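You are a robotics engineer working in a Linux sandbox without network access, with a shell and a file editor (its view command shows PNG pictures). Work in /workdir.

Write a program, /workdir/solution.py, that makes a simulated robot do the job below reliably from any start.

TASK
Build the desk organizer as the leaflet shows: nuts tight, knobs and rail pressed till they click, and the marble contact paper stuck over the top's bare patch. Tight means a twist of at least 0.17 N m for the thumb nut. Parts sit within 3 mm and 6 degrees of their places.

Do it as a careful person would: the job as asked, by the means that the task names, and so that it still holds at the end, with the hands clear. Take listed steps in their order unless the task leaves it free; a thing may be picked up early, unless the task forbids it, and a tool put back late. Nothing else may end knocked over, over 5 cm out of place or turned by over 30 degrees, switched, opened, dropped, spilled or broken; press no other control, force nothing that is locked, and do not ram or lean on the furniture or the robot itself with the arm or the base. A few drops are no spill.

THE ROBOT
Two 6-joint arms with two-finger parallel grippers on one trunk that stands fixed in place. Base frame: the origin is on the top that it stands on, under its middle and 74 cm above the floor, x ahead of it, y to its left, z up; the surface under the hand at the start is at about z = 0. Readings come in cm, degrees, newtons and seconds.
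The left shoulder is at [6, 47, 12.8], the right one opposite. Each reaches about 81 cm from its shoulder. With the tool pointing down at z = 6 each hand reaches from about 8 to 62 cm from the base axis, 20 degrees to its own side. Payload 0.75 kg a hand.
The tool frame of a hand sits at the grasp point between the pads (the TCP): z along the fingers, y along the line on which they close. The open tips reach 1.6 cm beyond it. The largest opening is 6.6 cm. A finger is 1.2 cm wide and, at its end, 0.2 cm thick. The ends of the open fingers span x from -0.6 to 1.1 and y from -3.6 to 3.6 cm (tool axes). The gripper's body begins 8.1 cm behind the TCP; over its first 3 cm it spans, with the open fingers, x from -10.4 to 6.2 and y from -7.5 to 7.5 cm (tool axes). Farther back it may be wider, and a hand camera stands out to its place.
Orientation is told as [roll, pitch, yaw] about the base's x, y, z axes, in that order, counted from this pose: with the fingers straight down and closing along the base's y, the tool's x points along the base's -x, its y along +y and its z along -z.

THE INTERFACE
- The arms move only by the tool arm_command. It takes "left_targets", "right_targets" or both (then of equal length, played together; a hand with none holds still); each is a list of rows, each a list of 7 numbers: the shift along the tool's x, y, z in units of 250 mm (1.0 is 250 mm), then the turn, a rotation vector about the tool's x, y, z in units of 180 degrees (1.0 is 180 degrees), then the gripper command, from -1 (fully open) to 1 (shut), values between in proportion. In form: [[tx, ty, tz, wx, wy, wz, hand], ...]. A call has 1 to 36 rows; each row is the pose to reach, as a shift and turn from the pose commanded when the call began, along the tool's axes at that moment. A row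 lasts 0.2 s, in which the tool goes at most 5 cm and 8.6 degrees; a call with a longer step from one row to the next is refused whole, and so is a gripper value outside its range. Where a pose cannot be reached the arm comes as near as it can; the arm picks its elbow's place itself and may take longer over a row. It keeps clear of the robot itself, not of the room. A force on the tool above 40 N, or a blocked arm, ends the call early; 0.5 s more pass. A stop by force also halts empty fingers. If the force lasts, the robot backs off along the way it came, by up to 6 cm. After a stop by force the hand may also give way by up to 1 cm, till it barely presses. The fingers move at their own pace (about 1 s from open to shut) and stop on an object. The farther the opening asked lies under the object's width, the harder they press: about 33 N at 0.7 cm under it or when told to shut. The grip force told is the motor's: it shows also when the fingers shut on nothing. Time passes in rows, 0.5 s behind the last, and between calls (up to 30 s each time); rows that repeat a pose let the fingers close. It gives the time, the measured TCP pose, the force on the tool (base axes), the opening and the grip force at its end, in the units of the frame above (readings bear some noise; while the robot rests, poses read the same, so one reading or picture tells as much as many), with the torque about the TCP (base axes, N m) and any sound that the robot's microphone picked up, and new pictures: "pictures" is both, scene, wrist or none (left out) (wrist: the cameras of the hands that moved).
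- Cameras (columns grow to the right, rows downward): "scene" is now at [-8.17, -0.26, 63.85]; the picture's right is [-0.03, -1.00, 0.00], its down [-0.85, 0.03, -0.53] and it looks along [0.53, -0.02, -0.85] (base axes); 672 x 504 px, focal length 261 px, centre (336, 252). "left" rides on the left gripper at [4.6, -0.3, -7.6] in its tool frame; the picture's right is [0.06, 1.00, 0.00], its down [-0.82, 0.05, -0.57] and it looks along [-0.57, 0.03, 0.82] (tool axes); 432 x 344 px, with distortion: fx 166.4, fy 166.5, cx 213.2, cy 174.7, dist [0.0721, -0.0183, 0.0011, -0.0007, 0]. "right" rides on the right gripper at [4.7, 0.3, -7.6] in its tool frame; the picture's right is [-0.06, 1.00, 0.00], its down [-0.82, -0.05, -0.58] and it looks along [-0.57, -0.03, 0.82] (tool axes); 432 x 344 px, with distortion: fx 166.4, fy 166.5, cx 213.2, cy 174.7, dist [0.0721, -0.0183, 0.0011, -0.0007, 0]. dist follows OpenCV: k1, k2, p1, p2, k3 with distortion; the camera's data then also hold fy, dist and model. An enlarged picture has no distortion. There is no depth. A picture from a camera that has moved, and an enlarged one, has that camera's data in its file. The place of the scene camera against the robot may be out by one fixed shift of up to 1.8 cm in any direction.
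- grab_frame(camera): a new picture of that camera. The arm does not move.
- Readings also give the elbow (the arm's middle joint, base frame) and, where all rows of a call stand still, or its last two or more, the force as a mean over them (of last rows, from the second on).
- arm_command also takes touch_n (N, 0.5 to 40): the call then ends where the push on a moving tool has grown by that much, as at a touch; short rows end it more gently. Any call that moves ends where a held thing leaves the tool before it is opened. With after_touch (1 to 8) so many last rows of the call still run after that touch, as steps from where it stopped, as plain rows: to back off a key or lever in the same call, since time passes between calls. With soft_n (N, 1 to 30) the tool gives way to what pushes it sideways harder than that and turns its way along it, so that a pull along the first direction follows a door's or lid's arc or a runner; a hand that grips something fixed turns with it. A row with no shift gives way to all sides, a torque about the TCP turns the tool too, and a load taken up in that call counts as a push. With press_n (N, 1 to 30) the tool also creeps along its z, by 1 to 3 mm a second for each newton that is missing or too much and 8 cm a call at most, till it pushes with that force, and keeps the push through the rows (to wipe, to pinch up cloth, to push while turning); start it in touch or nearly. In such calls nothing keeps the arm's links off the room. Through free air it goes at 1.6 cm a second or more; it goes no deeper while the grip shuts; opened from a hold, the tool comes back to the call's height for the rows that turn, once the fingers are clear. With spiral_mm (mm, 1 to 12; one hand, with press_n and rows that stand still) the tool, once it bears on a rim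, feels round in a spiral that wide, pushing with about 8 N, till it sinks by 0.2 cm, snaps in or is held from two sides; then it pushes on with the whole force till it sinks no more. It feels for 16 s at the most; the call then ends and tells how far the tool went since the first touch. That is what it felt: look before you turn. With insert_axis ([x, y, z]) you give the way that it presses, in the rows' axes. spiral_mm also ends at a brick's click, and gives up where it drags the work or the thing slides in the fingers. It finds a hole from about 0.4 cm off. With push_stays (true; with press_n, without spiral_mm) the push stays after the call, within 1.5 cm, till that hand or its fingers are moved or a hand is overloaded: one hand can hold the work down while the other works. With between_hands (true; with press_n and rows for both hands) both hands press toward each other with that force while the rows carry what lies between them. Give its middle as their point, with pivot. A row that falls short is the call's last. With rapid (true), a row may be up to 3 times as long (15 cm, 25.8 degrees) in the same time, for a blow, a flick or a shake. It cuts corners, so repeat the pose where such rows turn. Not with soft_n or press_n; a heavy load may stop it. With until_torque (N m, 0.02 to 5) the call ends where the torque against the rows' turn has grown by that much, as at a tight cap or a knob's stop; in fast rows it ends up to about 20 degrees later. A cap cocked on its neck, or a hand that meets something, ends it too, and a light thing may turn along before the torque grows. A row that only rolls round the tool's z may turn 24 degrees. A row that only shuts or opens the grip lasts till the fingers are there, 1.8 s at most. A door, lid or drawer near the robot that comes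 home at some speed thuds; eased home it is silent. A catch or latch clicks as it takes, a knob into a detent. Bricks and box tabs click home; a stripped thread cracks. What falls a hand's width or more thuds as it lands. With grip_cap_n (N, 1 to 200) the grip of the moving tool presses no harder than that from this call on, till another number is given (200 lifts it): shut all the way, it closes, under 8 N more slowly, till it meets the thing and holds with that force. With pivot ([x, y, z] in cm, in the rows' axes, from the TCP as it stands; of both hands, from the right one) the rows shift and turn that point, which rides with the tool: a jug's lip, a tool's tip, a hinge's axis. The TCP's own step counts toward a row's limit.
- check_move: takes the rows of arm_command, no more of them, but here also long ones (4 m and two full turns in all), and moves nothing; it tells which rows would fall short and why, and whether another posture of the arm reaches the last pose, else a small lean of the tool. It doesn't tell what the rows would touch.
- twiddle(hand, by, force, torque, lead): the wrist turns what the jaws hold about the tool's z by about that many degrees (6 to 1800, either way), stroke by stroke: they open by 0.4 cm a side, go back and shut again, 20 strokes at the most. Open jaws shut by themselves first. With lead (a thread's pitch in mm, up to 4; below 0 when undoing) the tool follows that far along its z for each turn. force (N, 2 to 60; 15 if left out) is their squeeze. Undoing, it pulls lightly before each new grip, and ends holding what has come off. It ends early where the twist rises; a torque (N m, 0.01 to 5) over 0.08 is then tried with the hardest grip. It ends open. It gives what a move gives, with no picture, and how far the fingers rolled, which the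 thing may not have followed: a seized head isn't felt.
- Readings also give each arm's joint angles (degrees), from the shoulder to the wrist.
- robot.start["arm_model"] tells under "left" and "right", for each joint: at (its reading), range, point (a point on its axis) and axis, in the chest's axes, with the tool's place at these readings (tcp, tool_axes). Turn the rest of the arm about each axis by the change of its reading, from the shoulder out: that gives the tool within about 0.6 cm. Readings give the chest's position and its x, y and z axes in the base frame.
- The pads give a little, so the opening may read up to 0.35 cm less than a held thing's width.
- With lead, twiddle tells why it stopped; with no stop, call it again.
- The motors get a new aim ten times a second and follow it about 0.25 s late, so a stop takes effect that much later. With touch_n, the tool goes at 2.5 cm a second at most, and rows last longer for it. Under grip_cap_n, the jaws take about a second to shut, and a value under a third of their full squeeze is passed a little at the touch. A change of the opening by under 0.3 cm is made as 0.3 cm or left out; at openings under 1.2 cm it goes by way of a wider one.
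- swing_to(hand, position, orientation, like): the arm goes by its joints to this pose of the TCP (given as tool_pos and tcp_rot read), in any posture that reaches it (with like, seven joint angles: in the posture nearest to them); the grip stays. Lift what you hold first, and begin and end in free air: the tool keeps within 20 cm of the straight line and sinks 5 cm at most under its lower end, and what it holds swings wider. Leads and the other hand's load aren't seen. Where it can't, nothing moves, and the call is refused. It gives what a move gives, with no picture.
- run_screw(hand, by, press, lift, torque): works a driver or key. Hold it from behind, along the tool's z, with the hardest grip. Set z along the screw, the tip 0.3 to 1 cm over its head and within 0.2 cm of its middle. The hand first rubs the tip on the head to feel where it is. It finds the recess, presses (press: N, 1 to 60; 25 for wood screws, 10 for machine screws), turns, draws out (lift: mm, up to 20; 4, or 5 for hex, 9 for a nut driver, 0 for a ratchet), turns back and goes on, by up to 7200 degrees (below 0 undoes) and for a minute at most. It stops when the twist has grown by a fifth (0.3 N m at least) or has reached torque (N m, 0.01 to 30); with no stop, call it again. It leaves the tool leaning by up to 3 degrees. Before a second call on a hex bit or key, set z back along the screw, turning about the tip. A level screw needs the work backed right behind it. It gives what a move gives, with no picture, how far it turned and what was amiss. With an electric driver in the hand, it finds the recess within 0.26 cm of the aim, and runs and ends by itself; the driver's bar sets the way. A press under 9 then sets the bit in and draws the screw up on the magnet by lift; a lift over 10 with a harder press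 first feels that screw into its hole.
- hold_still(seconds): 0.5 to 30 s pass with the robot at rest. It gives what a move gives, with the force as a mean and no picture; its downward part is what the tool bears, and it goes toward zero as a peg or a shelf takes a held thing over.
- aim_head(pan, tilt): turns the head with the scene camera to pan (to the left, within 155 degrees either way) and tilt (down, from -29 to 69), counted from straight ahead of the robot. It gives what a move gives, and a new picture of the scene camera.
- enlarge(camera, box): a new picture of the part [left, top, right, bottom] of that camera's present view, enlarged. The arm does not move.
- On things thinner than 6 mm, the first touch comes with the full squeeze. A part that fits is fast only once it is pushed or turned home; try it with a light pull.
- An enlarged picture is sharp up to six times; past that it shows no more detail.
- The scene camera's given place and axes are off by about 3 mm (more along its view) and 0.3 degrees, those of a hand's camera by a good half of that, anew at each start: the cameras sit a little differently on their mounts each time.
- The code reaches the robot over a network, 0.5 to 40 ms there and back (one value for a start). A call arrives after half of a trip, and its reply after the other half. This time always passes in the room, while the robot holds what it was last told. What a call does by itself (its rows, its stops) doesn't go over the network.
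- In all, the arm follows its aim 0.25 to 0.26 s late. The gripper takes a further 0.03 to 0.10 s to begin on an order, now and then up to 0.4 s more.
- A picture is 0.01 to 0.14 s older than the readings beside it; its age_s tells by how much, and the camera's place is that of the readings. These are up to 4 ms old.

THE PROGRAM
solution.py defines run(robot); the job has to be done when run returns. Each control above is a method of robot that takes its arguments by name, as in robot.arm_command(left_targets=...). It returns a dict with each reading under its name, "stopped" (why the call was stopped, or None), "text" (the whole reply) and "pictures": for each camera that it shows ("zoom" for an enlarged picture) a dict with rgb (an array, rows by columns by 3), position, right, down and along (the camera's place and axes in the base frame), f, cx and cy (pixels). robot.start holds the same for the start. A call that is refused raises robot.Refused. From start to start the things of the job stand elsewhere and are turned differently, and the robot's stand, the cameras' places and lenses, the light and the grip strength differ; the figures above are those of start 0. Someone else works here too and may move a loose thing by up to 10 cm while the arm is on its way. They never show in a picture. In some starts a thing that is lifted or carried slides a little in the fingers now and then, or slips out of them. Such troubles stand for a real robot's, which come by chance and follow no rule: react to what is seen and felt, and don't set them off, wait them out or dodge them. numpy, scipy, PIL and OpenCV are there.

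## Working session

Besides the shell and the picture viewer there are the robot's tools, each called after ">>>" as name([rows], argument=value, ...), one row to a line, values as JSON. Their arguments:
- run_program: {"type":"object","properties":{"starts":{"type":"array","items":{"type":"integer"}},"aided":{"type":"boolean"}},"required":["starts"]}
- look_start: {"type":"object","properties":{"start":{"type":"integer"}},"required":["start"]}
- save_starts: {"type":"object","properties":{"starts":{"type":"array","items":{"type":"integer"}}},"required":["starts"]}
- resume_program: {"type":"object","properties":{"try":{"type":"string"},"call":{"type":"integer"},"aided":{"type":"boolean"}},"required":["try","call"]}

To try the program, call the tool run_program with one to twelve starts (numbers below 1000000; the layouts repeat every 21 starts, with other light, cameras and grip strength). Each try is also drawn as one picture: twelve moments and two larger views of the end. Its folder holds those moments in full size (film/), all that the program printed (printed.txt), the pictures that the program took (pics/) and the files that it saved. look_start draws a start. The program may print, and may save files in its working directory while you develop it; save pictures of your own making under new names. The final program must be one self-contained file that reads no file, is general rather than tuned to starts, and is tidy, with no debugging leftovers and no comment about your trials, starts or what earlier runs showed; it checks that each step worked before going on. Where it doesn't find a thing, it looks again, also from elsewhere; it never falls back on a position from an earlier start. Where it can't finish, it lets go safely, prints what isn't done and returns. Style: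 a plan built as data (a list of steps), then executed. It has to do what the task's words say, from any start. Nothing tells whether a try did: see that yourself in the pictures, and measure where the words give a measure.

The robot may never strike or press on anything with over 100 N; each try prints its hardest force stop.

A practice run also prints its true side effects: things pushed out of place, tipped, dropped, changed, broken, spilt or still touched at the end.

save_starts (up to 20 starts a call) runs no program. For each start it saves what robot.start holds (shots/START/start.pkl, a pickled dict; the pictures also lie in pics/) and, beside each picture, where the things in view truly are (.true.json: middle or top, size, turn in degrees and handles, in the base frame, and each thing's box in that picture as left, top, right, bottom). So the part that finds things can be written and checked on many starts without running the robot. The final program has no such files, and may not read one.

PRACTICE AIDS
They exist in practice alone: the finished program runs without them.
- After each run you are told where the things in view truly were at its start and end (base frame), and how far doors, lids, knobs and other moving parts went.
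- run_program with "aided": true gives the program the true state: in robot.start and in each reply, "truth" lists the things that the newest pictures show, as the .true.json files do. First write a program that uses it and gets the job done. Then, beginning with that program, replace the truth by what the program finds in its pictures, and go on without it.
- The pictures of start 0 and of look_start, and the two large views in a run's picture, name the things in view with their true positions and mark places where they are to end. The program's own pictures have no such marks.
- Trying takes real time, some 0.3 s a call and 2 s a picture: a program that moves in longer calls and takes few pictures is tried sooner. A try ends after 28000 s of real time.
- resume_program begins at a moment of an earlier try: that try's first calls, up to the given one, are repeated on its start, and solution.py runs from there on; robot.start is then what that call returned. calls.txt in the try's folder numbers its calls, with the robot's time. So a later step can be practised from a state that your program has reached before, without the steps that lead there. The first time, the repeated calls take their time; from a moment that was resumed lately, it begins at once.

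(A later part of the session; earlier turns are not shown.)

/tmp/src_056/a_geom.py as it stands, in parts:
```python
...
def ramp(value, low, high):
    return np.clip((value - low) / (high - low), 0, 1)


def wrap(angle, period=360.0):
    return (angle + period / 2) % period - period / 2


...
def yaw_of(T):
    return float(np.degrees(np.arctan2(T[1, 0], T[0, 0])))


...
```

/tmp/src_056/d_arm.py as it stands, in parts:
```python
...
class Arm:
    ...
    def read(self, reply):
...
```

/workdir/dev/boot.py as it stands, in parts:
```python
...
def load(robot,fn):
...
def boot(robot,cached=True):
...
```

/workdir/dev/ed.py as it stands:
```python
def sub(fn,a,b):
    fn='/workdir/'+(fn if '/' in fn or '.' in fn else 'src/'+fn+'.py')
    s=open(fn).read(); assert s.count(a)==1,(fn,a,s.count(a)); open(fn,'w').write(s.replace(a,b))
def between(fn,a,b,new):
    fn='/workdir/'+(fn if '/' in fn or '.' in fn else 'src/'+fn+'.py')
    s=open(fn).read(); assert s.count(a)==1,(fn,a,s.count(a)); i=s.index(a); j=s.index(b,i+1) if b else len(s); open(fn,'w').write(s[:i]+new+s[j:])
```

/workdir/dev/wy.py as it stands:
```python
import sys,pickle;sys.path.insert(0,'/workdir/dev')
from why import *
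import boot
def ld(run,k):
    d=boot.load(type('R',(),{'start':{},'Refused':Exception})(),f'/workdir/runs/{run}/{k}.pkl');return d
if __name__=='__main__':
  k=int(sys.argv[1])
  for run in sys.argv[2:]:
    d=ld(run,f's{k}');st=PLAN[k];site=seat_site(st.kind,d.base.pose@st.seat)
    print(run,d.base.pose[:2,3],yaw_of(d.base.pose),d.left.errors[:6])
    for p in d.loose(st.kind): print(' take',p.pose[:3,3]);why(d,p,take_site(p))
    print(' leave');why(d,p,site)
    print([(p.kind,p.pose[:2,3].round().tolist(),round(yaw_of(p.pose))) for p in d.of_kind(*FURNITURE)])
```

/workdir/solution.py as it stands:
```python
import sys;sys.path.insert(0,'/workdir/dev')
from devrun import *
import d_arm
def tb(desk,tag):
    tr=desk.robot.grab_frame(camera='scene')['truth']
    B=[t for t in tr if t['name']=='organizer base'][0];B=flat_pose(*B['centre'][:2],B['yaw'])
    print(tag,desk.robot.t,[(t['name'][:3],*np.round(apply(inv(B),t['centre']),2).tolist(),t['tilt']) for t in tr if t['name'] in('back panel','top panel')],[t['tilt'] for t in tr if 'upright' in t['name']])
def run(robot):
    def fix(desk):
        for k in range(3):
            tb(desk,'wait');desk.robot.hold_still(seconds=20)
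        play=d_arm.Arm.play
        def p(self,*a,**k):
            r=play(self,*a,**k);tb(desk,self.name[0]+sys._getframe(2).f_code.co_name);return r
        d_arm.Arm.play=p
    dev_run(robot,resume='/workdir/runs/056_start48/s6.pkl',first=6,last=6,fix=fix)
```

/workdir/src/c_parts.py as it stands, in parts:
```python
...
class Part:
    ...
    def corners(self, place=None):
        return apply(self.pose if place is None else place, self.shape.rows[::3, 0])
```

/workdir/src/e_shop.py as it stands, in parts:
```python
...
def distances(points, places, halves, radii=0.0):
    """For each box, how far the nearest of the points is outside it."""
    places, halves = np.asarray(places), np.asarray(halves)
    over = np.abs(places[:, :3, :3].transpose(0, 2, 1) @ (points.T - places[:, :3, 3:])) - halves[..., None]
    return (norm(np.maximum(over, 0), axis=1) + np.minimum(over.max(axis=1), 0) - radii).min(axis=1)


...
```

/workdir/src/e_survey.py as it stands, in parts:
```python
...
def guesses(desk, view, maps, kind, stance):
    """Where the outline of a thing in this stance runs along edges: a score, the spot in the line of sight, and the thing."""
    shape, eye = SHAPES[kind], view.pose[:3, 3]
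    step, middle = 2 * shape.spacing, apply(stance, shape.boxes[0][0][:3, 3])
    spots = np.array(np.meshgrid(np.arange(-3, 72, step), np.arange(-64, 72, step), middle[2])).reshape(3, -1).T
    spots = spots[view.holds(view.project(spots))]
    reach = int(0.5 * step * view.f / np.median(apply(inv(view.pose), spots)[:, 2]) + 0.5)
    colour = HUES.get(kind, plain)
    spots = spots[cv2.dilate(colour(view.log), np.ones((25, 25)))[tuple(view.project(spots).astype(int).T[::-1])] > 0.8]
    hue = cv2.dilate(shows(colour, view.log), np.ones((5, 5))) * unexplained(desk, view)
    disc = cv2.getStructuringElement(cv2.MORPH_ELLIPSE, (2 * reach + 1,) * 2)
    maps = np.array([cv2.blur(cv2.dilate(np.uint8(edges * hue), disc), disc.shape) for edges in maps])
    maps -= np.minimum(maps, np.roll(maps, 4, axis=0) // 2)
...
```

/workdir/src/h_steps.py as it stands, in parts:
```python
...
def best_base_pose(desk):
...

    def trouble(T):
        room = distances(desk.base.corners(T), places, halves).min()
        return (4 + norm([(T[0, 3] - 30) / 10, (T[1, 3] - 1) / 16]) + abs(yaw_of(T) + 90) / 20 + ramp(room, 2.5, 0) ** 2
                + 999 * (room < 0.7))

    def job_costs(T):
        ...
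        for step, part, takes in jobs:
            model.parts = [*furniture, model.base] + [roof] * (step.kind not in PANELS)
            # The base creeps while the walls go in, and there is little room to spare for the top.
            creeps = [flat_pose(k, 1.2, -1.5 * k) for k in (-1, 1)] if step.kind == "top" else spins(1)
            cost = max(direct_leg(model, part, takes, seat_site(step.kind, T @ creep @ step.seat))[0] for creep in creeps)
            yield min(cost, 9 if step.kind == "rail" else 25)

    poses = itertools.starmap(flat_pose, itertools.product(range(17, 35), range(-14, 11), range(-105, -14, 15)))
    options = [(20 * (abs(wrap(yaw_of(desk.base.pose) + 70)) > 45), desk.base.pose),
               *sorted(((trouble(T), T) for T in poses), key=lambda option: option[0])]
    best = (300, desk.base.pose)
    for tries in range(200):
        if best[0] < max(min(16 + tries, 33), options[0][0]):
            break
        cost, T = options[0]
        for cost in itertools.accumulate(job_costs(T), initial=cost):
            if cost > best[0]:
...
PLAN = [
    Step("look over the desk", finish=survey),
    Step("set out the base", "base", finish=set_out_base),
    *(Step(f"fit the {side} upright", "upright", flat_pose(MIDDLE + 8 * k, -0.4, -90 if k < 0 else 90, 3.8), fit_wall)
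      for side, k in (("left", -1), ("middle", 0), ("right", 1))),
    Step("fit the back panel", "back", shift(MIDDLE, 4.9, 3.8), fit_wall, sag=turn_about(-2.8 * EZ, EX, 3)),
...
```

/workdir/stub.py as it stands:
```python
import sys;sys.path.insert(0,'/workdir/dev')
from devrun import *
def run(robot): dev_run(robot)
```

```bash
cd /workdir; cat src/f_plan.py; sed -n 120,219p src/c_parts.py
```

```text
from e_survey import *


# ----------------------------------------------------------------------------
# Ways to hold each part, and the choice among them.
# ----------------------------------------------------------------------------

@dataclass(eq=False)
class Hold:
    """The tool's pose in a part's frame, the part's width there, and how far the fingers open for it."""
    tool: np.ndarray
    width: float
    opening: float
    cost: float


def fan(point, inward, closing, width, play, leans, cost=0.0):
    """Holds with the pads at a point of a part, leaning about the line on which they close."""
    return [Hold(frame(point, rotation(lean * closing) @ inward, side * closing) @ pose(-PAD), width,
                 min(width + play, OPEN), cost + (lean / 45) ** 2) for lean in leans for side in (-1, 1)]


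def sidelong(points, width, play, depth):
    """Holds on a part that lies on its side, across its z, with the tips this far beyond each of the points."""
    holds = []
    for point, side, lean in itertools.product(points, (-EY, EY), (-45, -30, 0, 30, 45)):
        short = 0.8 * np.cos(np.radians(lean)) + 0.5 * np.sin(np.radians(abs(lean))) - depth
        holds += fan(point + short * side, -side, EZ, width, play, [lean])
    return holds


def touches(point, way, leans):
    """Shut fingers with their tips on a point of a part, which they are to push along way."""
    holds = []
    for lean, spin, roll in itertools.product(leans, spins(12), spins(4)):
        T = frame(point, way, np.roll(way, 1)) @ spin @ turn(EY, lean) @ roll
        reach = 0.45 * abs(way @ T[:3, 0]) + 0.2 * abs(way @ T[:3, 1])
        holds.append(Hold(pose(-reach * way) @ T @ pose(-TIP), 0.0, 0.0, (lean / 45) ** 2))
    return holds


LEANS = range(-60, 61, 15)
BASE_DROOP = 2.6
WALL_LEAN = 18
NUT_HOLD = Hold(frame([0, 0, 2.2], -EZ, EY), 2.5, 3.8, 0.0)
HOLDS = {
    "base": fan([MIDDLE + STUD_X, 0, 2.8], -EZ, EX, 0.6, 2.0, [0]),
    "upright": [h for x in (-2.5, 0, 2.5) for h in fan([x, 0, 1.5], -EZ, EY, 0.8, 1.4, LEANS, 0.5 * abs(x))],
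    "back": [h for x in (-4, 4) for h in fan([x, 0, 1.8], -EZ, EY, 0.4, 0.9, LEANS)],
    "top": [h for x in (-5, -3.5, -2, 0, 4)
            for h in fan([x, 4.6, 0], -EY, EZ, 0.8, 0.8, (-45, -15, 0, 15, 30, 38, 45, 52, 60), 0.03 * x ** 2)],
    "nut": [NUT_HOLD],
    "paper": [Hold(shift(6.3, 0, 0.15) @ turn(EY, -bend) @ flat_pose(0.8, -2.8, yaw) @ h.tool, 0.1, 1.4 + bend / 28,
                   ((yaw - 70) / 45) ** 2)
              for bend in (25, 35) for yaw in (45, 60, 75, 90, 105) for h in fan([0, 0, 0], EY, EZ, 0, 0, [0])],
    "rail": [h for x in (-4, 0, 4) for h in fan([x, 0, 3.8], -EZ, EY, 0.6, 1.6, LEANS, 0.2 * abs(x))],
    "drawer": fan([0, 0, 4.2], -EZ, EY, 4.7, 1.8, LEANS) + fan([0, 1.3, 4.4], -EY, EZ, 0.9, 1.2, range(-45, 46, 15))
    + [h for x in (-3.3, 3.3) for h in fan([x, 0.8, 1.0], -EY, EX, 0.4, 1.4, (20, 30, 40), 1.5)],
    # It is best for the hand's camera to see a knob from the side.
    "knob": [h for side, leans, cost in ((-1, (20, 38, 45, 52, 58), 0), (1, (1, 20, 38, 44, 48), 1.5))
             for h in fan([0, 0, 2.15], -EZ, EY, 1.8, 1.5, leans, cost) if side * h.tool[2, 0] > 0],
    "tall cup": fan([0, 0, 7.6], -EZ, EY, 4.4, 1.2, range(0, 61, 15)),
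    "short cup": fan([0, 0, 3.3], -EZ, EY, 4.4, 1.2, range(0, 61, 15)),
}
# These serve to take a part up, but not to fit it.
FIRST_HOLDS = {
    "nut": fan([0, 0, 1.55], -EZ, EY, 2.5, 1.5, (15, 30, 42, 51), 0.5),
    "rail": [Hold(turn_about(3.8 * EZ, EX, roll) @ h.tool, h.width, h.opening, abs(roll) / 10) for roll in (0, -15, 15)
             for h in sidelong([(x, 0, 3.8) for x in (-4.5, 0, 4.5)], 0.6, 1.0 if roll else 1.6, 0.25 if roll else 0.35)],
    "upright": sidelong([-3.3 * EX, 3.3 * EX], 5.6, 1.0, 0.35),
    "back": sidelong([-2 * EX, 2 * EX], 5.6, 1.0, 0.2),
}
# A round part that has fallen awkwardly is taken like this, and laid down with its head towards the robot.
RIGHTING = {kind: fan([0, 0, foot], EZ, EY, width, 1.2, [30, 45, 55]) + fan([0, 0, head], EZ, EY, HOLDS[kind][0].width, 1.2, [75, 90, 105])
            for kind, foot, width, head in (("nut", 0.4, 1.6, 1.6), ("knob", 0.8, 1.3, 2.15), ("tall cup", 2, 4.4, 4),
                                            ("short cup", 2, 4.4, 2))}
ALIKE = {kind: spins(24 if kind in ROUND else 2 if kind in ("upright", "back", "rail") else 1) for kind in SHAPES}
UP = [shift(z=1.5), shift(z=3.5)]


def page(angle):
    """The paper turned up about its far edge."""
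    return turn_about(PAPER_EDGE, EX, -angle)


# The hand peels the paper off its block by one end, and draws it onto the top from beyond the other end.
PEEL = [shift(-2, 0, 3.5), shift(-7.5, 0, 13), shift(-7.5, 0, 19)]
TRAIL = [page(15) @ shift(x, 0, z) @ turn_about(6.3 * EX, EY, flatter)
         for x, z, flatter in ((0, 0, 0), (-4, 2, 0), (-9, 5, 8), (-14, 8, 15), (-18, 9.5, 20), (-18, 17, 25))]
EXITS = {"base": [shift(z=3), shift(z=7)], "paper": PEEL}
# Where, counted from its seat, a part is let go, and the moves by which it comes there.
ENTRIES = {
    **dict.fromkeys(("upright", "back"), (spins(1), [shift(z=2.8) @ turn(EY, dip) @ turn_about(-2.8 * EZ, EX, -WALL_LEAN)
                                                     for dip in (-6, 6)] + [shift(z=3.5)])),
    "top": ([shift(z=1.2) @ turn(EX, 11)], UP),
    "paper": ([shift(-0.1 - steeper / 100, 0, 1.8) @ turn_about(6.3 * EX, EY, -steeper) for steeper in (0, 12, 24)], TRAIL),
    "drawer": ([shift(0, 0.15, out) for out in (4.0, 4.5, 6.2)], [shift(z=3.5), shift(z=7.5)]),
    "knob": (spins(1), [shift(z=1), shift(z=1.9), shift(0, 3.5, 2.6)]),
}


@dataclass(eq=False)
class Site:
    """Poses in which a part may be taken or left, the best first, and the moves by which it goes from there."""
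    places: list
    way: list = field(default_factory=lambda: UP)
    holds: list = None
    beside: bool = False


def take_site(part, holds=None):
    return Site([part.pose], [part.pose @ move @ inv(part.pose) for move in EXITS.get(part.kind, ())] or UP,
                holds or HOLDS[part.kind] + FIRST_HOLDS.get(part.kind, []))


def seat_site(kind, place):
    offsets, way = ENTRIES.get(kind, (spins(1), UP))
    return Site([place @ offset for offset in offsets], [place @ move @ inv(place) for move in way], HOLDS[kind])


@dataclass(eq=False)
class Stop:
    """An arm with a part at the place where it takes or leaves it, and the loose parts that are in its way."""
    arm: Arm
    hold: Hold
    place: np.ndarray
    spin: np.ndarray
    way: list
    q: np.ndarray
    cost: float
    blockers: list = None
    path: list = None

    @property
    def tool(self):
        return self.place @ self.hold.tool

    def shadow(self):
        """Boxes over the part of the desk that the arm comes close to."""
        points = np.concatenate([self.arm.body(q, hand_points(OPEN)[0])[0] for q in self.path])
        cells = np.unique((points[points[:, 2] < 15, :2] / 4).round(), axis=0)
        return [(shift(*cell), np.array([5.0, 5.0, 40.0])) for cell in 4 * cells]


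def strain(arm, q):
    """How awkward a posture is: near a limit, stretched out, with a straight or twisted wrist, or like one that failed."""
    return (max(1 - arm.kin.slack(q) / 25, 0) + max(2.5 - q[2] / 20, 0) + max(2.5 - abs(q[4]) / 10, 0)
            + (q[3] / 130) ** 2 + (q[5] / 250) ** 2 + 0.5 * (q[4] < 0)
            + sum(3 * ramp(norm(q - other), 40, 10) for other in arm.shunned))


def best_stop(desk, arm, part, hold, site, limit):
    """The easiest way for an arm to have a part in this hold at a site, or None if all cost more than limit."""
    stops = [Stop(arm, hold, place @ spin, spin, site.way, q, strain(arm, q) + rank / len(site.places))
             for rank, place in enumerate(site.places) for spin in (ALIKE[part.kind] if hold.width else spins(1))
             for q in arm.postures(place @ spin @ hold.tool) if q[4] > 0 or part.kind != "paper"]
    best = None
    for stop in sorted(stops, key=lambda stop: stop.cost):
        if stop.cost >= limit:
            break
        path = stop.path = [stop.q]
        for T in [stop.tool @ shift(z=-3)] + [move @ stop.tool for move in stop.way]:
            path.append(None if path[-1] is None else arm.solve(T, path[-1], 100 if part.kind == "paper" else 60))
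        if path[-1] is None:
            continue
        stop.cost += 5 * ramp(min(q[2] for q in path), 36, 22) ** 2 + 2 * ramp(min(map(arm.kin.slack, path)), 15, 0) ** 2
        rooms = {}
        load = part.bulk(inv(hold.tool)) if part.seat is None and gap(stop.place, part.pose)[0] > 0.1 else None
        for piece in (path[:1], path[1:]):
            found = list(desk.clearances(arm, piece, hold.opening, None, [part], site.beside).items())
            if load is not None:
                fixed = [other for other in desk.parts if other is part or other.seat is not None or other.kind not in SMALL]
                loaded = desk.clearances(arm, piece, hold.opening, load, fixed, False)
                found += [(other, room - (other is not FIXED)) for other, room in loaded.items() if other]
            for other, room in found:
                rooms[other] = min(room, rooms.get(other, room))
            stop.blockers = [other for other, room in rooms.items() if room < 0.1]
            if not set(stop.blockers) <= set(desk.loose(*SMALL)):
                break
        else:
            stop.cost += 2 * ramp(min(room for room in rooms.values() if room >= 0.1), 0.9, 0.1) + 4 * len(stop.blockers)
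            stop.cost += 6 * ramp(rooms[FIXED], 2.0, 0.1) ** 2
            if stop.cost < limit:
                best, limit = stop, stop.cost - 0.15
    return best


def all_stops(desk, part, site, arms, leeway):
    """The best stop for each arm and hold, as far as it comes within leeway of the very best."""
    stops, limit = [], 18.0
    for hold, arm in itertools.product(sorted(site.holds, key=lambda hold: hold.cost), arms):
        stop = hold.cost < limit and best_stop(desk, arm, part, hold, site, limit - hold.cost)
        if stop:
            stop.cost += hold.cost
            stops.append(stop)
            limit = min(limit, stop.cost + leeway)
    return sorted(stops, key=lambda stop: stop.cost)


def free_spots(desk, part, near, count, avoid=(), turns=None):
    """Sites on the bare desk where a part can be put down, those first that are nearest to all the points near."""
    spots = SPOTS + EZ
    places, halves = (np.array(column) for column in zip(*desk.blocks(part), *desk.fixtures, *avoid))
    rooms = np.array([distances(spot[None], places, halves).min() for spot in spots]) - np.ptp(BULK[part.kind], axis=0).min() / 2
    costs = np.max([norm(spots[:, :2] - point[:2], axis=1) for point in near], axis=0) + 10 * ramp(rooms, 8, 1)
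    turns = turns or [spin @ stance for stance in STANCES.get(part.kind, spins(1)) for spin in spins(1 if part.kind in ROUND else 18)]
    sites, open_ = [], (rooms > 2.3) & ~behind_boxes(spots, desk.scene_pose()[:3, 3], desk.blocks(part))
    while open_.any() and len(sites) < count:
        spot = spots[np.argmin(np.where(open_, costs, np.inf))]
        free = [T for T in shift(*spot[:2]) @ turns if distances(part.bulk(T), places, halves).min() > 2.0]
        sites += [Site(free)] if free else []
        open_ &= norm(spots - spot, axis=1) > (4 + len(sites) / 3 if free else 2)
    return sites


def direct_leg(desk, part, takes, end):
    """The cost of the best way from one of the takes straight to the end, and its two stops."""
    best = (25.0, None, None)
    for take in takes:
        leave = take.hold in end.holds and best_stop(desk, take.arm, part, take.hold, end, best[0] - take.cost - 0.15)
        if leave:
            best = (take.cost + leave.cost, take, leave)
    return best


def meeting(desk, part, take, leave):
    """Two stops in free air at which the hand of take can pass a part to the hand of leave, or None."""
    second = apply(leave.hold.tool, hand_points(leave.hold.opening)[0])
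    if take.arm is leave.arm or distances(second, *zip(*hand_boxes(take.hold.tool, take.hold.opening))).min() < 1.2:
        return None
    left, right = (apply(stop.hold.tool, -20 * EZ) for stop in sorted((take, leave), key=lambda stop: stop.arm.name))
    middle, pairs = (take.hold.tool + leave.hold.tool)[:3, 3] / 2, []
    level = TOOL_DOWN @ inv(frame(middle, middle - (left + right) / 2, left - right))
    for x, yaw, pitch, roll in itertools.product((26, 34), (-30, 0, 30), (-60, -30, 0), (-25, 0, 25)):
        place = flat_pose(x, 0, yaw, 21) @ turn(EY, pitch) @ turn(EX, roll) @ level
        pairs += itertools.product(*(
            [Stop(stop.arm, stop.hold, place, np.eye(4), [pose(-5 * (place @ stop.hold.tool)[:3, 2])], q, strain(stop.arm, q), [])
             for q in stop.arm.postures(place @ stop.hold.tool, 15)] for stop in (take, leave)))
    return next((pair for pair in sorted(pairs, key=lambda pair: pair[0].cost + pair[1].cost)[:5] if all(
        min(desk.clearances(stop.arm, [stop.q], OPEN, None, [part], False).values()) > 3 for stop in pair)), None)


def best_leg(desk, part, end):
    """The cost of taking a part to the end, the stops up to where it is first put down, and whether that is the end."""
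    @functools.cache
    def spots(*arms):
        return free_spots(desk, part, [arm.kin.shoulder * [1, 0.25, 0] + 8 * EX for arm in arms], 8)

    @functools.cache
    def halt(stop, spot, k=None):
        """A stop with the same arm and hold at a free spot, or at one of its places."""
        return best_stop(desk, stop.arm, part, stop.hold, spot if k is None else Site([spot.places[k]]), 4.0)

    takes = all_stops(desk, part, take_site(part), desk.arms, 9.0)
    cost, *stops = direct_leg(desk, part, takes, end)
    best, passed = (cost, stops, True), part.kind in ("rail", "upright", "back")
    leaves = all_stops(desk, part, end, desk.arms, 6.0 if passed else 4.0) if cost > 4.5 and part.kind not in ("top", "paper") else []
    for take, leave in sorted(itertools.product(takes, leaves), key=lambda pair: pair[0].cost + pair[1].cost):
        cost = take.cost + leave.cost + 3.0
        pair = passed and cost + 3 < best[0] and meeting(desk, part, take, leave)
        if pair and cost + pair[0].cost + pair[1].cost < best[0]:
            best = (cost + pair[0].cost + pair[1].cost, [take, *pair, leave], True)
        for spot in spots(take.arm, leave.arm) if not passed and cost + 1.5 < best[0] else ():
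            for k in range(len(spot.places)) if cost + 1.5 < best[0] and halt(take, spot) and halt(leave, spot) else ():
                down = halt(leave, spot, k) and halt(take, spot, k)
                if down and cost + down.cost + halt(leave, spot, k).cost < best[0]:
                    best = (cost + down.cost + halt(leave, spot, k).cost, [take, down], False)
    return best
    shape = Shape(0.4).box(np.array([0, 0, 0.9]), [18.0, 7.0, 1.8])
    for k in (-1, 1):
        shape.circle(shift(7 * k, 1.8, 1.8), 0.34).circle(shift(3.5 * k, -2.2, 1.8), 0.34)
    return shape


def make_leaflet():
    face = turn(EX, 64) @ shift(y=15.15)
    shape = Shape(0.7).rectangle(face, 42.5, 30.3)
    shape.boxes.append((face @ shift(z=-3), np.array([21.25, 15.15, 3])))
    return shape.rectangle(face @ shift(y=-1.15), 20.4, 26.4).rectangle(face @ shift(y=-1.15), 40.8, 8.8)


def make_fingers():
    shape = Shape(0.12)
    for s in (-1, 1):
        low, high = (-0.1, 3.307 * s, 1.6), (0.815, 3.307 * s, 1.6)
        shape.line(low, high, -s * EY, EZ).line(low, (-1.3, 3.63 * s, -1.5), -s * EY, np.array([-0.9, 0, 0.4]))
        shape.line((0.815, 3.507 * s, 1.6), (1.206, 4.6 * s, -0.5), EX, np.array([0, 0.8 * s, 0.6]))
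    return shape


SHAPES = {
    "base": make_base(),
    "upright": Shape(0.3).box(np.zeros(3), [9.4, 0.8, 5.6]),
    "back": Shape(0.3).box(np.zeros(3), [16.8, 0.4, 5.6]),
    "top": make_top().rectangle(shift(0, PATCH_Y, 0.4), 15.0, 6.8),
    "nut": lathe(Shape(0.15), [(0, 1.1, 0.79), (1.12, 2.06, 1.23)]),
    "paper": make_paper(),
    "rail": make_rail(),
    "drawer": make_drawer(),
    "knob": make_knob(),
    "tall cup": make_cup(9.0),
    "short cup": make_cup(4.5),
    "rack": Shape(0.6).box(np.array([0, -6.8, 1.15]), [22.8, 17.2, 2.3]),
    "stand": Shape(0.5).box(np.array([0, 0, 3.0]), [16.6, 5.6, 6.0]),
    "block": make_block(),
    "leaflet": make_leaflet(),
    "bag": Shape(0.8).box(np.array([0, 0, 8.0]), [28.0, 15.0, 16.0]),
}
# Where parts are kept: in the rack, on the peeling stand and in the block.
HOMES = [("rack", "top", shift(z=6.6) @ turn(EX, 90)), ("rack", "back", shift(0, -4.6, 3.6)),
         *(("rack", "upright", shift(x, y, 3.6)) for x, y in ((-6.3, -13.8), (6.3, -13.8), (0, -9.2))),
         ("stand", "paper", shift(0, -1.75, 6.0)), ("block", "rail", shift(0, 1.8, 1.8 - PEG)),
         *(("block", "knob", shift(x, -2.2, 1.8 - PEG)) for x in (-3.5, 3.5))]
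for keeper, kept, home in HOMES[:6]:
    SHAPES[keeper].join(SHAPES[kept], home)
FINGERS = make_fingers()
BULK = {kind: np.concatenate([apply(box, grid_points(-half, half, 2.0)) for box, half in shape.boxes[::2 if kind in ROUND else 1]])
        for kind, shape in SHAPES.items()}
# The paper hangs from its end while it is carried.
BULK["paper"] = grid_points([2, -3.7, -14], [7.8, 3.7, 0], 2.0)
# How a part may be put down on the desk; and how it may lie there after a fall, first of all on its side.
STANCES = {"drawer": [shift(z=4.85), shift(z=2.35) @ turn(EX, 90)], "rail": [shift(0, 2, 0.62) @ turn(EX, 95), np.eye(4)],
           "upright": [shift(z=0.4) @ turn(EX, 90), shift(z=2.8)], "back": [shift(z=0.2) @ turn(EX, 90), shift(z=2.8)],
           "top": [shift(z=5.8) @ turn(EX, 90)], "paper": [shift(z=3)]}
FALLEN = {"drawer": [shift(z=3.5) @ turn(EY, angle) for angle in (-90, 90)],
          **{kind: [*(shift(z=2.4) @ STANCES[kind]), shift(z=0.8) @ STANCES[kind][-1]] for kind in PANELS},
          "knob": [shift(0, 1.5, 0.44) @ turn(EX, 76), shift(z=2.6) @ TOOL_DOWN],
          **{kind: [shift(0, height / 2, radius) @ turn(EX, 90), shift(z=height) @ TOOL_DOWN]
             for kind, radius, height in (("nut", 1.25, 2.1), ("tall cup", 2.2, 9.0), ("short cup", 2.2, 4.5))}}


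def resting(kind, attitude):
    """The pose in which a part, turned like this, touches the desk with its middle over the origin."""
    points = apply(attitude, SHAPES[kind].rows[:, 0])
    return shift(*-points.mean(axis=0)[:2], -points[:, 2].min()) @ attitude


def looks_round(kind, place):
    return kind in ROUND and abs(place[2, 2]) > 0.95


@dataclass(eq=False)
class Part:
    """A thing on the desk. It lies at pose, or sits at seat on the base, or is held at grasp in a hand."""
    kind: str
    pose: np.ndarray
    seat: np.ndarray = None
    grasp: np.ndarray = None
    fast: bool = False
    home: object = None
    # Of the last look: how many points of its outline were in sight, and the share of them that lay on edges.
    count: int = 0
    support: float = 0.0

    def shape(self):
        return SHAPES[self.kind]

    @property
    def toppled(self):
        return self.kind in ROUND and self.pose[2, 2] < 0.5 and self.pose[2, 3] < 2.5 - 7 * self.pose[2, 2]

    def bulk(self, place):
        """Points all over the part."""
        return apply(place, BULK[self.kind])

    def corners(self, place=None):
        return apply(self.pose if place is None else place, self.shape.rows[::3, 0])
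```

```bash
cd /workdir; cat /tmp/k3.py; cat dev/devrun.py; grep -n "SPOTS\|DESK_TOP" src/*.py | cut -c1-200
```

```text
import sys;R=sys.argv[1:];sys.argv=sys.argv[:1]+['0'];sys.path.insert(0,'/workdir/dev')
from wy import *
import time,h_steps,itertools
acc=itertools.accumulate;last=[]
def spy(g,initial):
    last.clear()
    def gg():
        for c in g: last.append(round(float(c)));yield c
    return acc(gg(),initial=initial)
h_steps.itertools=type('I',(),dict(accumulate=spy,starmap=itertools.starmap,product=itertools.product))
for run in R:
    rows=[]
    h_steps.note=lambda *w: rows.append((round(float(w[3][0])),w[1].round().tolist(),round(w[2]),list(last)))
    desk=ld(run,'s1');t=time.time();T=h_steps.best_base_pose(desk)
    print(run,T[:2,3],yaw_of(T),len(rows),round(time.time()-t))
    for r in rows[:4]+sorted([r for r in rows if len(r[3])>10])[:5]: print('  ',r)
from boot import *
import h_steps,g_skills,io,contextlib
def failed(desk,step,e):
    print(step.name,'FAILED',str(e)[:110],'call',desk.robot.n);e_shop.note('FAILED '+traceback.format_exc(limit=-3))
    snap(desk,desk.base.corners(),[None],'fail',8)
    show_truth(desk,step.kind)
h_steps.SNAP=snap;h_steps.TRUTH=show_truth;h_steps.FAILED=failed
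def dev_run(robot,resume=None,first=0,last=99,skip=(),fix=None):
    desk=load(robot,resume) if resume else Desk(Proxy(robot))
    if fix: fix(desk)
    t0=time.time()
    for k,step in enumerate(h_steps.PLAN):
        if k<first or k>last or k in skip: continue
        with contextlib.redirect_stdout(io.StringIO()): save(desk,f's{k}')
        e_shop.note(f'#### {k} {step.name} call {desk.robot.n} t {desk.robot.t} real {time.time()-t0:.0f} cpu {time.process_time():.0f}')
        flaw=h_steps.attempt(desk,step)
        show_truth(desk,step.kind,rel=step.kind!='base')
        if flaw: print('NOT DONE',k,step.name)
        if flaw and not (step.bring and desk.seated(step.kind,step.seat)) or os.path.exists('/workdir/STOP'):
            h_steps.empty_hands(desk);break
    save(desk,'end');print('real',round(time.time()-t0),'cpu',round(time.process_time()))
src/e_shop.py:10:SPOTS = np.array(list(itertools.product(np.arange(8, 57, 1.5), np.arange(-49.5, 36, 1.5), [0.0])))
src/e_shop.py:11:DESK_TOP = (shift(z=-50.35), [200, 200, 50])
src/e_shop.py:110:            spots = SPOTS[~behind_boxes(SPOTS, view.pose[:3, 3], self.blocks(margin=1))]
src/e_shop.py:322:        rows = [(None, *box) for box in [DESK_TOP] + arm.partner.boxes() * partner] + [(FIXED, *box) for box in self.fixtures]
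src/e_survey.py:99:    found, solid = [], [DESK_TOP, *(box for part in desk.of_kind("rack", "stand") for box in part.shape.blocks(part.pose, 0))]
src/f_plan.py:202:    spots = SPOTS + EZ
```

```bash
cd /workdir/dev; cat > /tmp/e.py <<'EOF'
from ed import *
sub('h_steps','''    def trouble(T):
        room = distances(desk.base.corners(T), places, halves).min()
        return (4 + norm([(T[0, 3] - 30) / 10, (T[1, 3] - 1) / 16]) + abs(yaw_of(T) + 90) / 20 + ramp(room, 2.5, 0) ** 2
                + 999 * (room < 0.7))
''','''    def off_centre(T):
        return norm([(T[0, 3] - 30) / 10, (T[1, 3] - 1) / 16]) + 4 * ramp(T[0, 3], 22, 17)

    def trouble(T):
        room = distances(desk.base.corners(T), places, halves).min()
        return 4 + off_centre(T) + abs(yaw_of(T) + 90) / 20 + ramp(room, 2.5, 0) ** 2 + 999 * (room < 0.7)
''')
sub('h_steps','''options = [(20 * (abs(wrap(yaw_of(desk.base.pose) + 70)) > 45), desk.base.pose),''','''options = [(off_centre(desk.base.pose) + 20 * (abs(wrap(yaw_of(desk.base.pose) + 70)) > 45), desk.base.pose),''')
sub('e_survey','np.arange(-64, 72, step)','np.arange(-64 if kind in FURNITURE else -59, 72, step)')
EOF
python3 - < /tmp/e.py
cd /workdir; python3 - <<'EOF'
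import glob,json,re
import numpy as np
# where do things lie at the extremes, and where is the base
rows={}
for f in sorted(glob.glob('shots/*/pics/*scene*.true.json')):
    s=int(f.split('/')[1])
    if s%21 in rows: continue
    d=json.load(open(f))
    rows[s%21]=d
k=list(rows.values())[0]
print(type(k), str(k)[:600])
EOF
ls shots | tr '\n' ' '; grep -h "trial" runs/05[56]_*/notes.txt | wc -l
```

```text
<class 'dict'> {'time_s': 0.0, 'things': [{'name': 'organizer base', 'centre': [32.0, 0.7, 4.2], 'size': [31.0, 12.0, 8.4], 'yaw': -87.0, 'tilt': 0, 'foot_top_z': [0.0, 8.4], 'box': [266, 228, 381, 275]}, {'name': 'short upright', 'centre': [27.4, 40.1, 3.6], 'size': [9.4, 0.8, 5.6], 'yaw': -81.0, 'tilt': 0, 'foot_top_z': [0.8, 6.4], 'box': [147, 255, 195, 271]}, {'name': 'short upright', 'centre': [29.4, 27.7, 3.6], 'size': [9.4, 0.8, 5.6], 'yaw': -81.0, 'tilt': 0, 'foot_top_z': [0.8, 6.4], 'box': [199, 247, 243, 263]}, {'name': 'short upright', 'centre': [32.9, 34.6, 3.6], 'size': [9.4, 0.8, 5.6], 'yaw': -
0 1 10 11 12 13 14 15 16 17 18 19 2 3 4 5 6 7 8 9 483
```

```bash
cd /workdir; python3 - <<'EOF'
import glob,json,re
import numpy as np
for s in range(20):
    f=glob.glob(f'shots/{s}/pics/*scene*.true.json')[0]
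    d=json.load(open(f))['things']
    b=[t for t in d if t['name']=='organizer base'][0]
    small=[t for t in d if any(w in t['name'] for w in ('drawer','cup','nut','knob'))]
    print(s,b['centre'][:2],b['yaw'],'miny',min(t['centre'][1] for t in small),'maxy',max(t['centre'][1] for t in small),'maxx',max(t['centre'][0] for t in small))
EOF
for r in runs/055_* runs/056_*; do echo $r $(grep -c trial $r/notes.txt) $(grep trial $r/notes.txt | head -1 | cut -c1-70) "|" $(grep -c "^leg base\| leg base" $r/notes.txt); done
```

```text
0 [32.0, 0.7] -87.0 miny -45.2 maxy 30.0 maxx 63.0
1 [22.9, 2.7] -12.0 miny -43.4 maxy 16.9 maxx 57.3
2 [26.8, 2.0] -90.0 miny -50.3 maxy 10.5 maxx 48.9
3 [31.5, -1.7] -88.0 miny -52.6 maxy 33.3 maxx 55.2
4 [32.2, -10.8] -90.0 miny -54.0 maxy 10.5 maxx 50.9
5 [32.5, -10.4] -95.0 miny -46.1 maxy -10.3 maxx 57.2
6 [31.6, -6.2] 94.0 miny -49.1 maxy 14.4 maxx 59.7
7 [28.3, -1.8] -91.0 miny -53.3 maxy 32.5 maxx 49.5
8 [33.1, 0.4] -94.0 miny -41.7 maxy 22.0 maxx 60.7
9 [25.0, 3.5] -106.0 miny -45.2 maxy 23.5 maxx 59.3
10 [29.7, 0.9] -89.0 miny -47.8 maxy 4.0 maxx 62.8
11 [17.2, 11.0] -90.0 miny -41.4 maxy -7.2 maxx 58.1
12 [34.4, 3.7] -90.0 miny -40.3 maxy 15.5 maxx 52.7
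13 [28.0, 1.7] -90.0 miny -45.0 maxy -9.1 maxx 57.5
14 [31.4, -3.8] -90.0 miny -52.9 maxy 8.2 maxx 57.6
15 [26.4, -4.1] -90.0 miny -51.1 maxy 0.7 maxx 49.0
16 [22.9, 0.6] 86.0 miny -45.5 maxy -7.8 maxx 44.1
17 [21.0, 0.2] 102.0 miny -49.4 maxy 15.3 maxx 52.7
18 [22.6, 6.2] -129.0 miny -42.1 maxy 28.4 maxx 60.1
19 [31.5, 0.8] -91.0 miny -36.9 maxy 30.0 maxx 65.1
runs/055_start16 48 trial [22.56 0.46] 86.35 [87.2] | 3
runs/055_start18 3 trial [22.51 6.5 ] -128.35 [31.94] | 1
runs/055_start2 9 trial [26.11 1.93] -90.01 [23.58] | 0
runs/055_start27 2 trial [31.78 -6.31] 94.01 [104.74] | 1
runs/055_start28 1 trial [28.39 -1.86] -91.33 [14.69] | 0
runs/055_start3 1 trial [31.81 -1.29] -87.45 [14.86] | 0
runs/055_start31 5 trial [30.2 1.31] -88.77 [19.88] | 0
runs/055_start33 7 trial [34.23 3.73] -90.11 [37.81] | 1
runs/055_start34 6 trial [27.59 1.54] -90.13 [20.58] | 0
runs/055_start35 10 trial [31.14 -3.62] -89.77 [43.22] | 1
runs/055_start40 1 trial [32.06 0.52] -90.78 [11.08] | 0
runs/055_start5 12 trial [ 32.71 -10.3 ] -95.04 [66.11] | 2
runs/056_start42 2 trial [32.26 0.3 ] -87.27 [33.13] | 2
runs/056_start43 2 trial [23.49 2.64] -11.39 [31.9] | 2
runs/056_start46 4 trial [ 32.19 -10.96] -89.69 [18.7] | 0
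runs/056_start48 9 trial [31.66 -6.31] 94.04 [108.7] | 1
runs/056_start50 1 trial [32.45 0.48] -93.99 [12.36] | 0
runs/056_start51 1 trial [24.35 3.62] -105.93 [11.71] | 0
runs/056_start53 5 trial [17.14 10.9 ] -89.99 [19.71] | 0
runs/056_start55 1 trial [27.64 1.56] -90.17 [12.05] | 0
runs/056_start57 6 trial [26.59 -4.53] -90.95 [20.14] | 0
runs/056_start58 336 trial [22.51 0.54] 86.53 [78.35] | 9
runs/056_start59 8 trial [21.2 0.15] 102.57 [104.02] | 2
runs/056_start60 3 trial [22.54 6.55] -128.38 [32.21] | 1
```

```bash
cd /workdir/dev; cat fake.py; cat fall.sh; cat wy.py | head -30
```

```text
# kinematic stand-in for the robot: checks planning on the saved layouts
import sys;sys.path.insert(0,'/workdir/dev')
from boot import *
import h_steps,g_skills,f_plan,e_survey
class Fake:
    class Refused(Exception): pass
    def __init__(s,n):
        s.start=pickle.load(open(f'/workdir/shots/{n}/start.pkl','rb'));s.t=0;s.state=dict(s.start)
    def set(s,arm,aim,near):
        s.aims[arm.name]=aim;q=arm.kin.nearest(aim,near)
        if q is None: print('UNREACHABLE aim');q=near
        q=q+arm.sag(q);T=arm.kin.forward(q);h=arm.name
        s.state.update({h+'_tool_pos':T[:3,3],h+'_tcp_rot':Rotation.from_matrix((T@TOOL_DOWN)[:3,:3]).as_euler('xyz',degrees=True),h+'_joint angles':np.insert(q,2,0),'text':'heard: snap','stopped':None})
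    def arm_command(s,left_targets=None,right_targets=None,**k):
        arm=s.desk.left if left_targets else s.desk.right;rows=left_targets or right_targets;s.t+=.5+.2*len(rows)
        s.set(arm,s.aims[arm.name]@twist(np.array(rows[-1][:6])*[25,25,25,180,180,180]),arm.goal)
        s.state[arm.name+'_grip_width']=max(arm.opening,s.w.get(arm.name,0) if arm.held or s.picking is arm else 2.4 if any(f.name in('regrip','tighten_nuts','wind') for f in traceback.extract_stack()) else 0)
        s.state[arm.name+'_torque']=[0,0,.5 if any(f.name=='tighten_nuts' for f in traceback.extract_stack()) else .1]
        return s.state
    def swing_to(s,hand,position,orientation,like):
        s.set(getattr(s.desk,hand),pose(position,Rotation.from_euler('xyz',orientation,degrees=True).as_matrix())@TOOL_DOWN,np.array(like)[Kinematics.JOINTS]);return s.state
Arm.BAND=Arm.BAND*0
Desk.look=lambda *a,**k:None
Desk.measure=lambda *a:True
real=g_skills.pick
g_skills.confirm=lambda *a:None
def fpick(desk,part,stop):
    r=desk.robot;r.picking=stop.arm;r.w[stop.arm.name]=stop.hold.width-.1
    try: real(desk,part,stop)
    finally: r.picking=False
g_skills.pick=fpick
EXTRA={0:('knob',53,30),4:('knob',55,-33),7:('nut',45,-25),12:('knob',53,-1)}
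def make(n):
    r=Fake(n);desk=r.desk=Desk(r);r.aims={};r.w={};r.picking=False
    for a in desk.arms: a.swing(Arm.REST)
    desk.parts=pickle.load(open(f'/workdir/cache/parts{n}.pkl','rb'));desk.base=desk.parts[0]
    rng=np.random.default_rng(n+100*int(os.environ.get('SEED',0)))
    for p in desk.parts*bool(int(os.environ.get('SEED',0))): p.pose=nudged(p.pose,on_desk(rng.normal(size=3)*[.5,.5,1]))
    if n in EXTRA and missing(desk,EXTRA[n][0]): desk.parts.append(Part(EXTRA[n][0],shift(*EXTRA[n][1:])))
    desk.fixtures += [(pose(bag.pose[:3, 3]) @ place, half) for bag in desk.of_kind("bag") for place, half in SURROUNDINGS]
    return desk
if __name__=='__main__':
    LAST=[];ras=f_plan.all_stops
    def fas(*a): LAST.append(a);return ras(*a)
    for m in (f_plan,g_skills,h_steps): m.all_stops=fas
    verbose='-v' in sys.argv
    for n in [int(a) for a in sys.argv[1:] if a.isdigit()]:
        log=[]
        def nt(*w):
            if verbose and not w[0].startswith(' '): print(*(np.round(x,1) if isinstance(x,(np.ndarray,float)) else x for x in w))
            if w[0]=='leg': log.append(f"{w[1][:4]}{'' if w[2] else '*'}{w[3][0].upper()}{w[4]:.0f}")
            if w[0]=='trial': log.append(f'<{w[1][0]:.0f},{w[1][1]:.0f},{w[2]:.0f}:{w[3].sum():.0f}>')
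            if w[0]=='park': log.append('PARK:'+w[1])
            if w[0]=='reach': log.append(f"({w[2][0].upper()}{w[3]:.0f})")
        for m in (e_shop,g_skills,h_steps,f_plan): m.note=nt
        desk=make(n);t0=time.process_time()
        for step in PLAN[1:]:
            t=time.process_time()
            try: perform(desk,step);desk.clear_view()
            except Exception as e:
                log.append(f'\n   !!{step.name}: {e} '+'>'.join(f'{f.name}:{f.lineno}' for f in traceback.extract_tb(e.__traceback__)[2:])+'\n')
                if not isinstance(e,(Trouble,ValueError)): break
                if '-w' in sys.argv:
                    import why
                    r=desk.robot;r.n=0;save(desk,f'/tmp/f{n}')
                    print('base',desk.base.pose[:2,3],[(p.kind,p.pose[:3,3].round(),round(yaw_of(p.pose))) for p in desk.loose(*SMALL) if p.kind==step.kind or p.kind in str(e)])
                    for a in LAST[-2:]*('reach' in str(e) and 'far' not in str(e)): print(a[1].kind,a[2].places[0][:3,3]);why.why(*a[:4],short=True)
                    break
                for a in desk.arms: a.held=None;a.swing(Arm.REST)
                if step.seat is not None and desk.loose(step.kind):
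                    desk.loose(step.kind)[0].seat=step.seat;desk.set_base(desk.base.pose)
            if time.process_time()-t>6: log.append(f'[{time.process_time()-t:.0f}s]')
        print(n,' '.join(l for l in log if not (l[-1] in '0123' and not l[-2].isdigit()) and not (l[0]=='(' and l[-2] in '0123')),f'sim {desk.robot.t:.0f} cpu {time.process_time()-t0:.0f}',flush=True)
python3 fake.py $(seq 0 9) > /tmp/o1 2>&1 & python3 fake.py $(seq 10 19) > /tmp/o2 2>&1; wait; cat /tmp/o1 /tmp/o2 | grep -v '^ *$' | cut -c1-260 | head -c 6000
import sys,pickle;sys.path.insert(0,'/workdir/dev')
from why import *
import boot
def ld(run,k):
    d=boot.load(type('R',(),{'start':{},'Refused':Exception})(),f'/workdir/runs/{run}/{k}.pkl');return d
if __name__=='__main__':
  k=int(sys.argv[1])
  for run in sys.argv[2:]:
    d=ld(run,f's{k}');st=PLAN[k];site=seat_site(st.kind,d.base.pose@st.seat)
    print(run,d.base.pose[:2,3],yaw_of(d.base.pose),d.left.errors[:6])
    for p in d.loose(st.kind): print(' take',p.pose[:3,3]);why(d,p,take_site(p))
    print(' leave');why(d,p,site)
    print([(p.kind,p.pose[:2,3].round().tolist(),round(yaw_of(p.pose))) for p in d.of_kind(*FURNITURE)])
```

```bash
cd /workdir/dev; python3 - <<'EOF'
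s=open('fake.py').read()
s=s.replace("""    return desk
if __name__""","""    if os.environ.get('RUN'):
        import boot
        d=boot.load(type('R',(),{'start':{},'Refused':Exception})(),'/workdir/runs/'+os.environ['RUN']+'.pkl')
        desk.parts,desk.base,desk.fixtures=d.parts,d.base,d.fixtures
    return desk
if __name__""").replace("for step in PLAN[1:]:","for step in PLAN[int(os.environ.get('FIRST',1)):int(os.environ.get('LAST',99))+1]:")
open('fake.py','w').write(s)
EOF
(RUN=056_start58/s1 timeout 560 python3 fake.py 16 > /tmp/o1 2>&1 &  timeout 560 python3 fake.py 11 16 2 > /tmp/o2 2>&1; wait); cat /tmp/o1 /tmp/o2 | sed 's/\(<[^>]*> \)\{6,\}/<…> /g' | cut -c1-700
```

```text
16 <…> baseR13 PARK:knob baseR9 PARK:short cup baseR5 PARK:drawer [89s] upriL4 nut*R5 drawR9 PARK:knob drawR5 [8s] [9s] knobR6 sim 1015 cpu 135
11 <…> [41s] nut*R4 railL6 draw*R6 knobL6 shorR5 [7s] sim 938 cpu 80
16 <…> [35s] topL8 PARK:rail topL4 nut*R4 [7s] nut*R9 draw*R5 [15s] draw*R11 drawL7 (L7) [7s] knob*R9 knobL6 [10s] sim 1050 cpu 99
2 <…> [16s] railL5 draw*R5 [12s] draw*R9 drawR6 PARK:short cup (R6) [9s] knobR6 shorL4 sim 948 cpu 62
```

```bash
cd /workdir; du -sh runs | cut -c1-20; rm -rf runs/04*/rec runs/05[0-4]*/rec; df -h . | tail -1; rm -f STOP; cp stub.py solution.py; rm -rf /tmp/src_058; cp -r src /tmp/src_058
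```

```text
29G	runs
/dev/vda        252G   31G   51G  38% /
```

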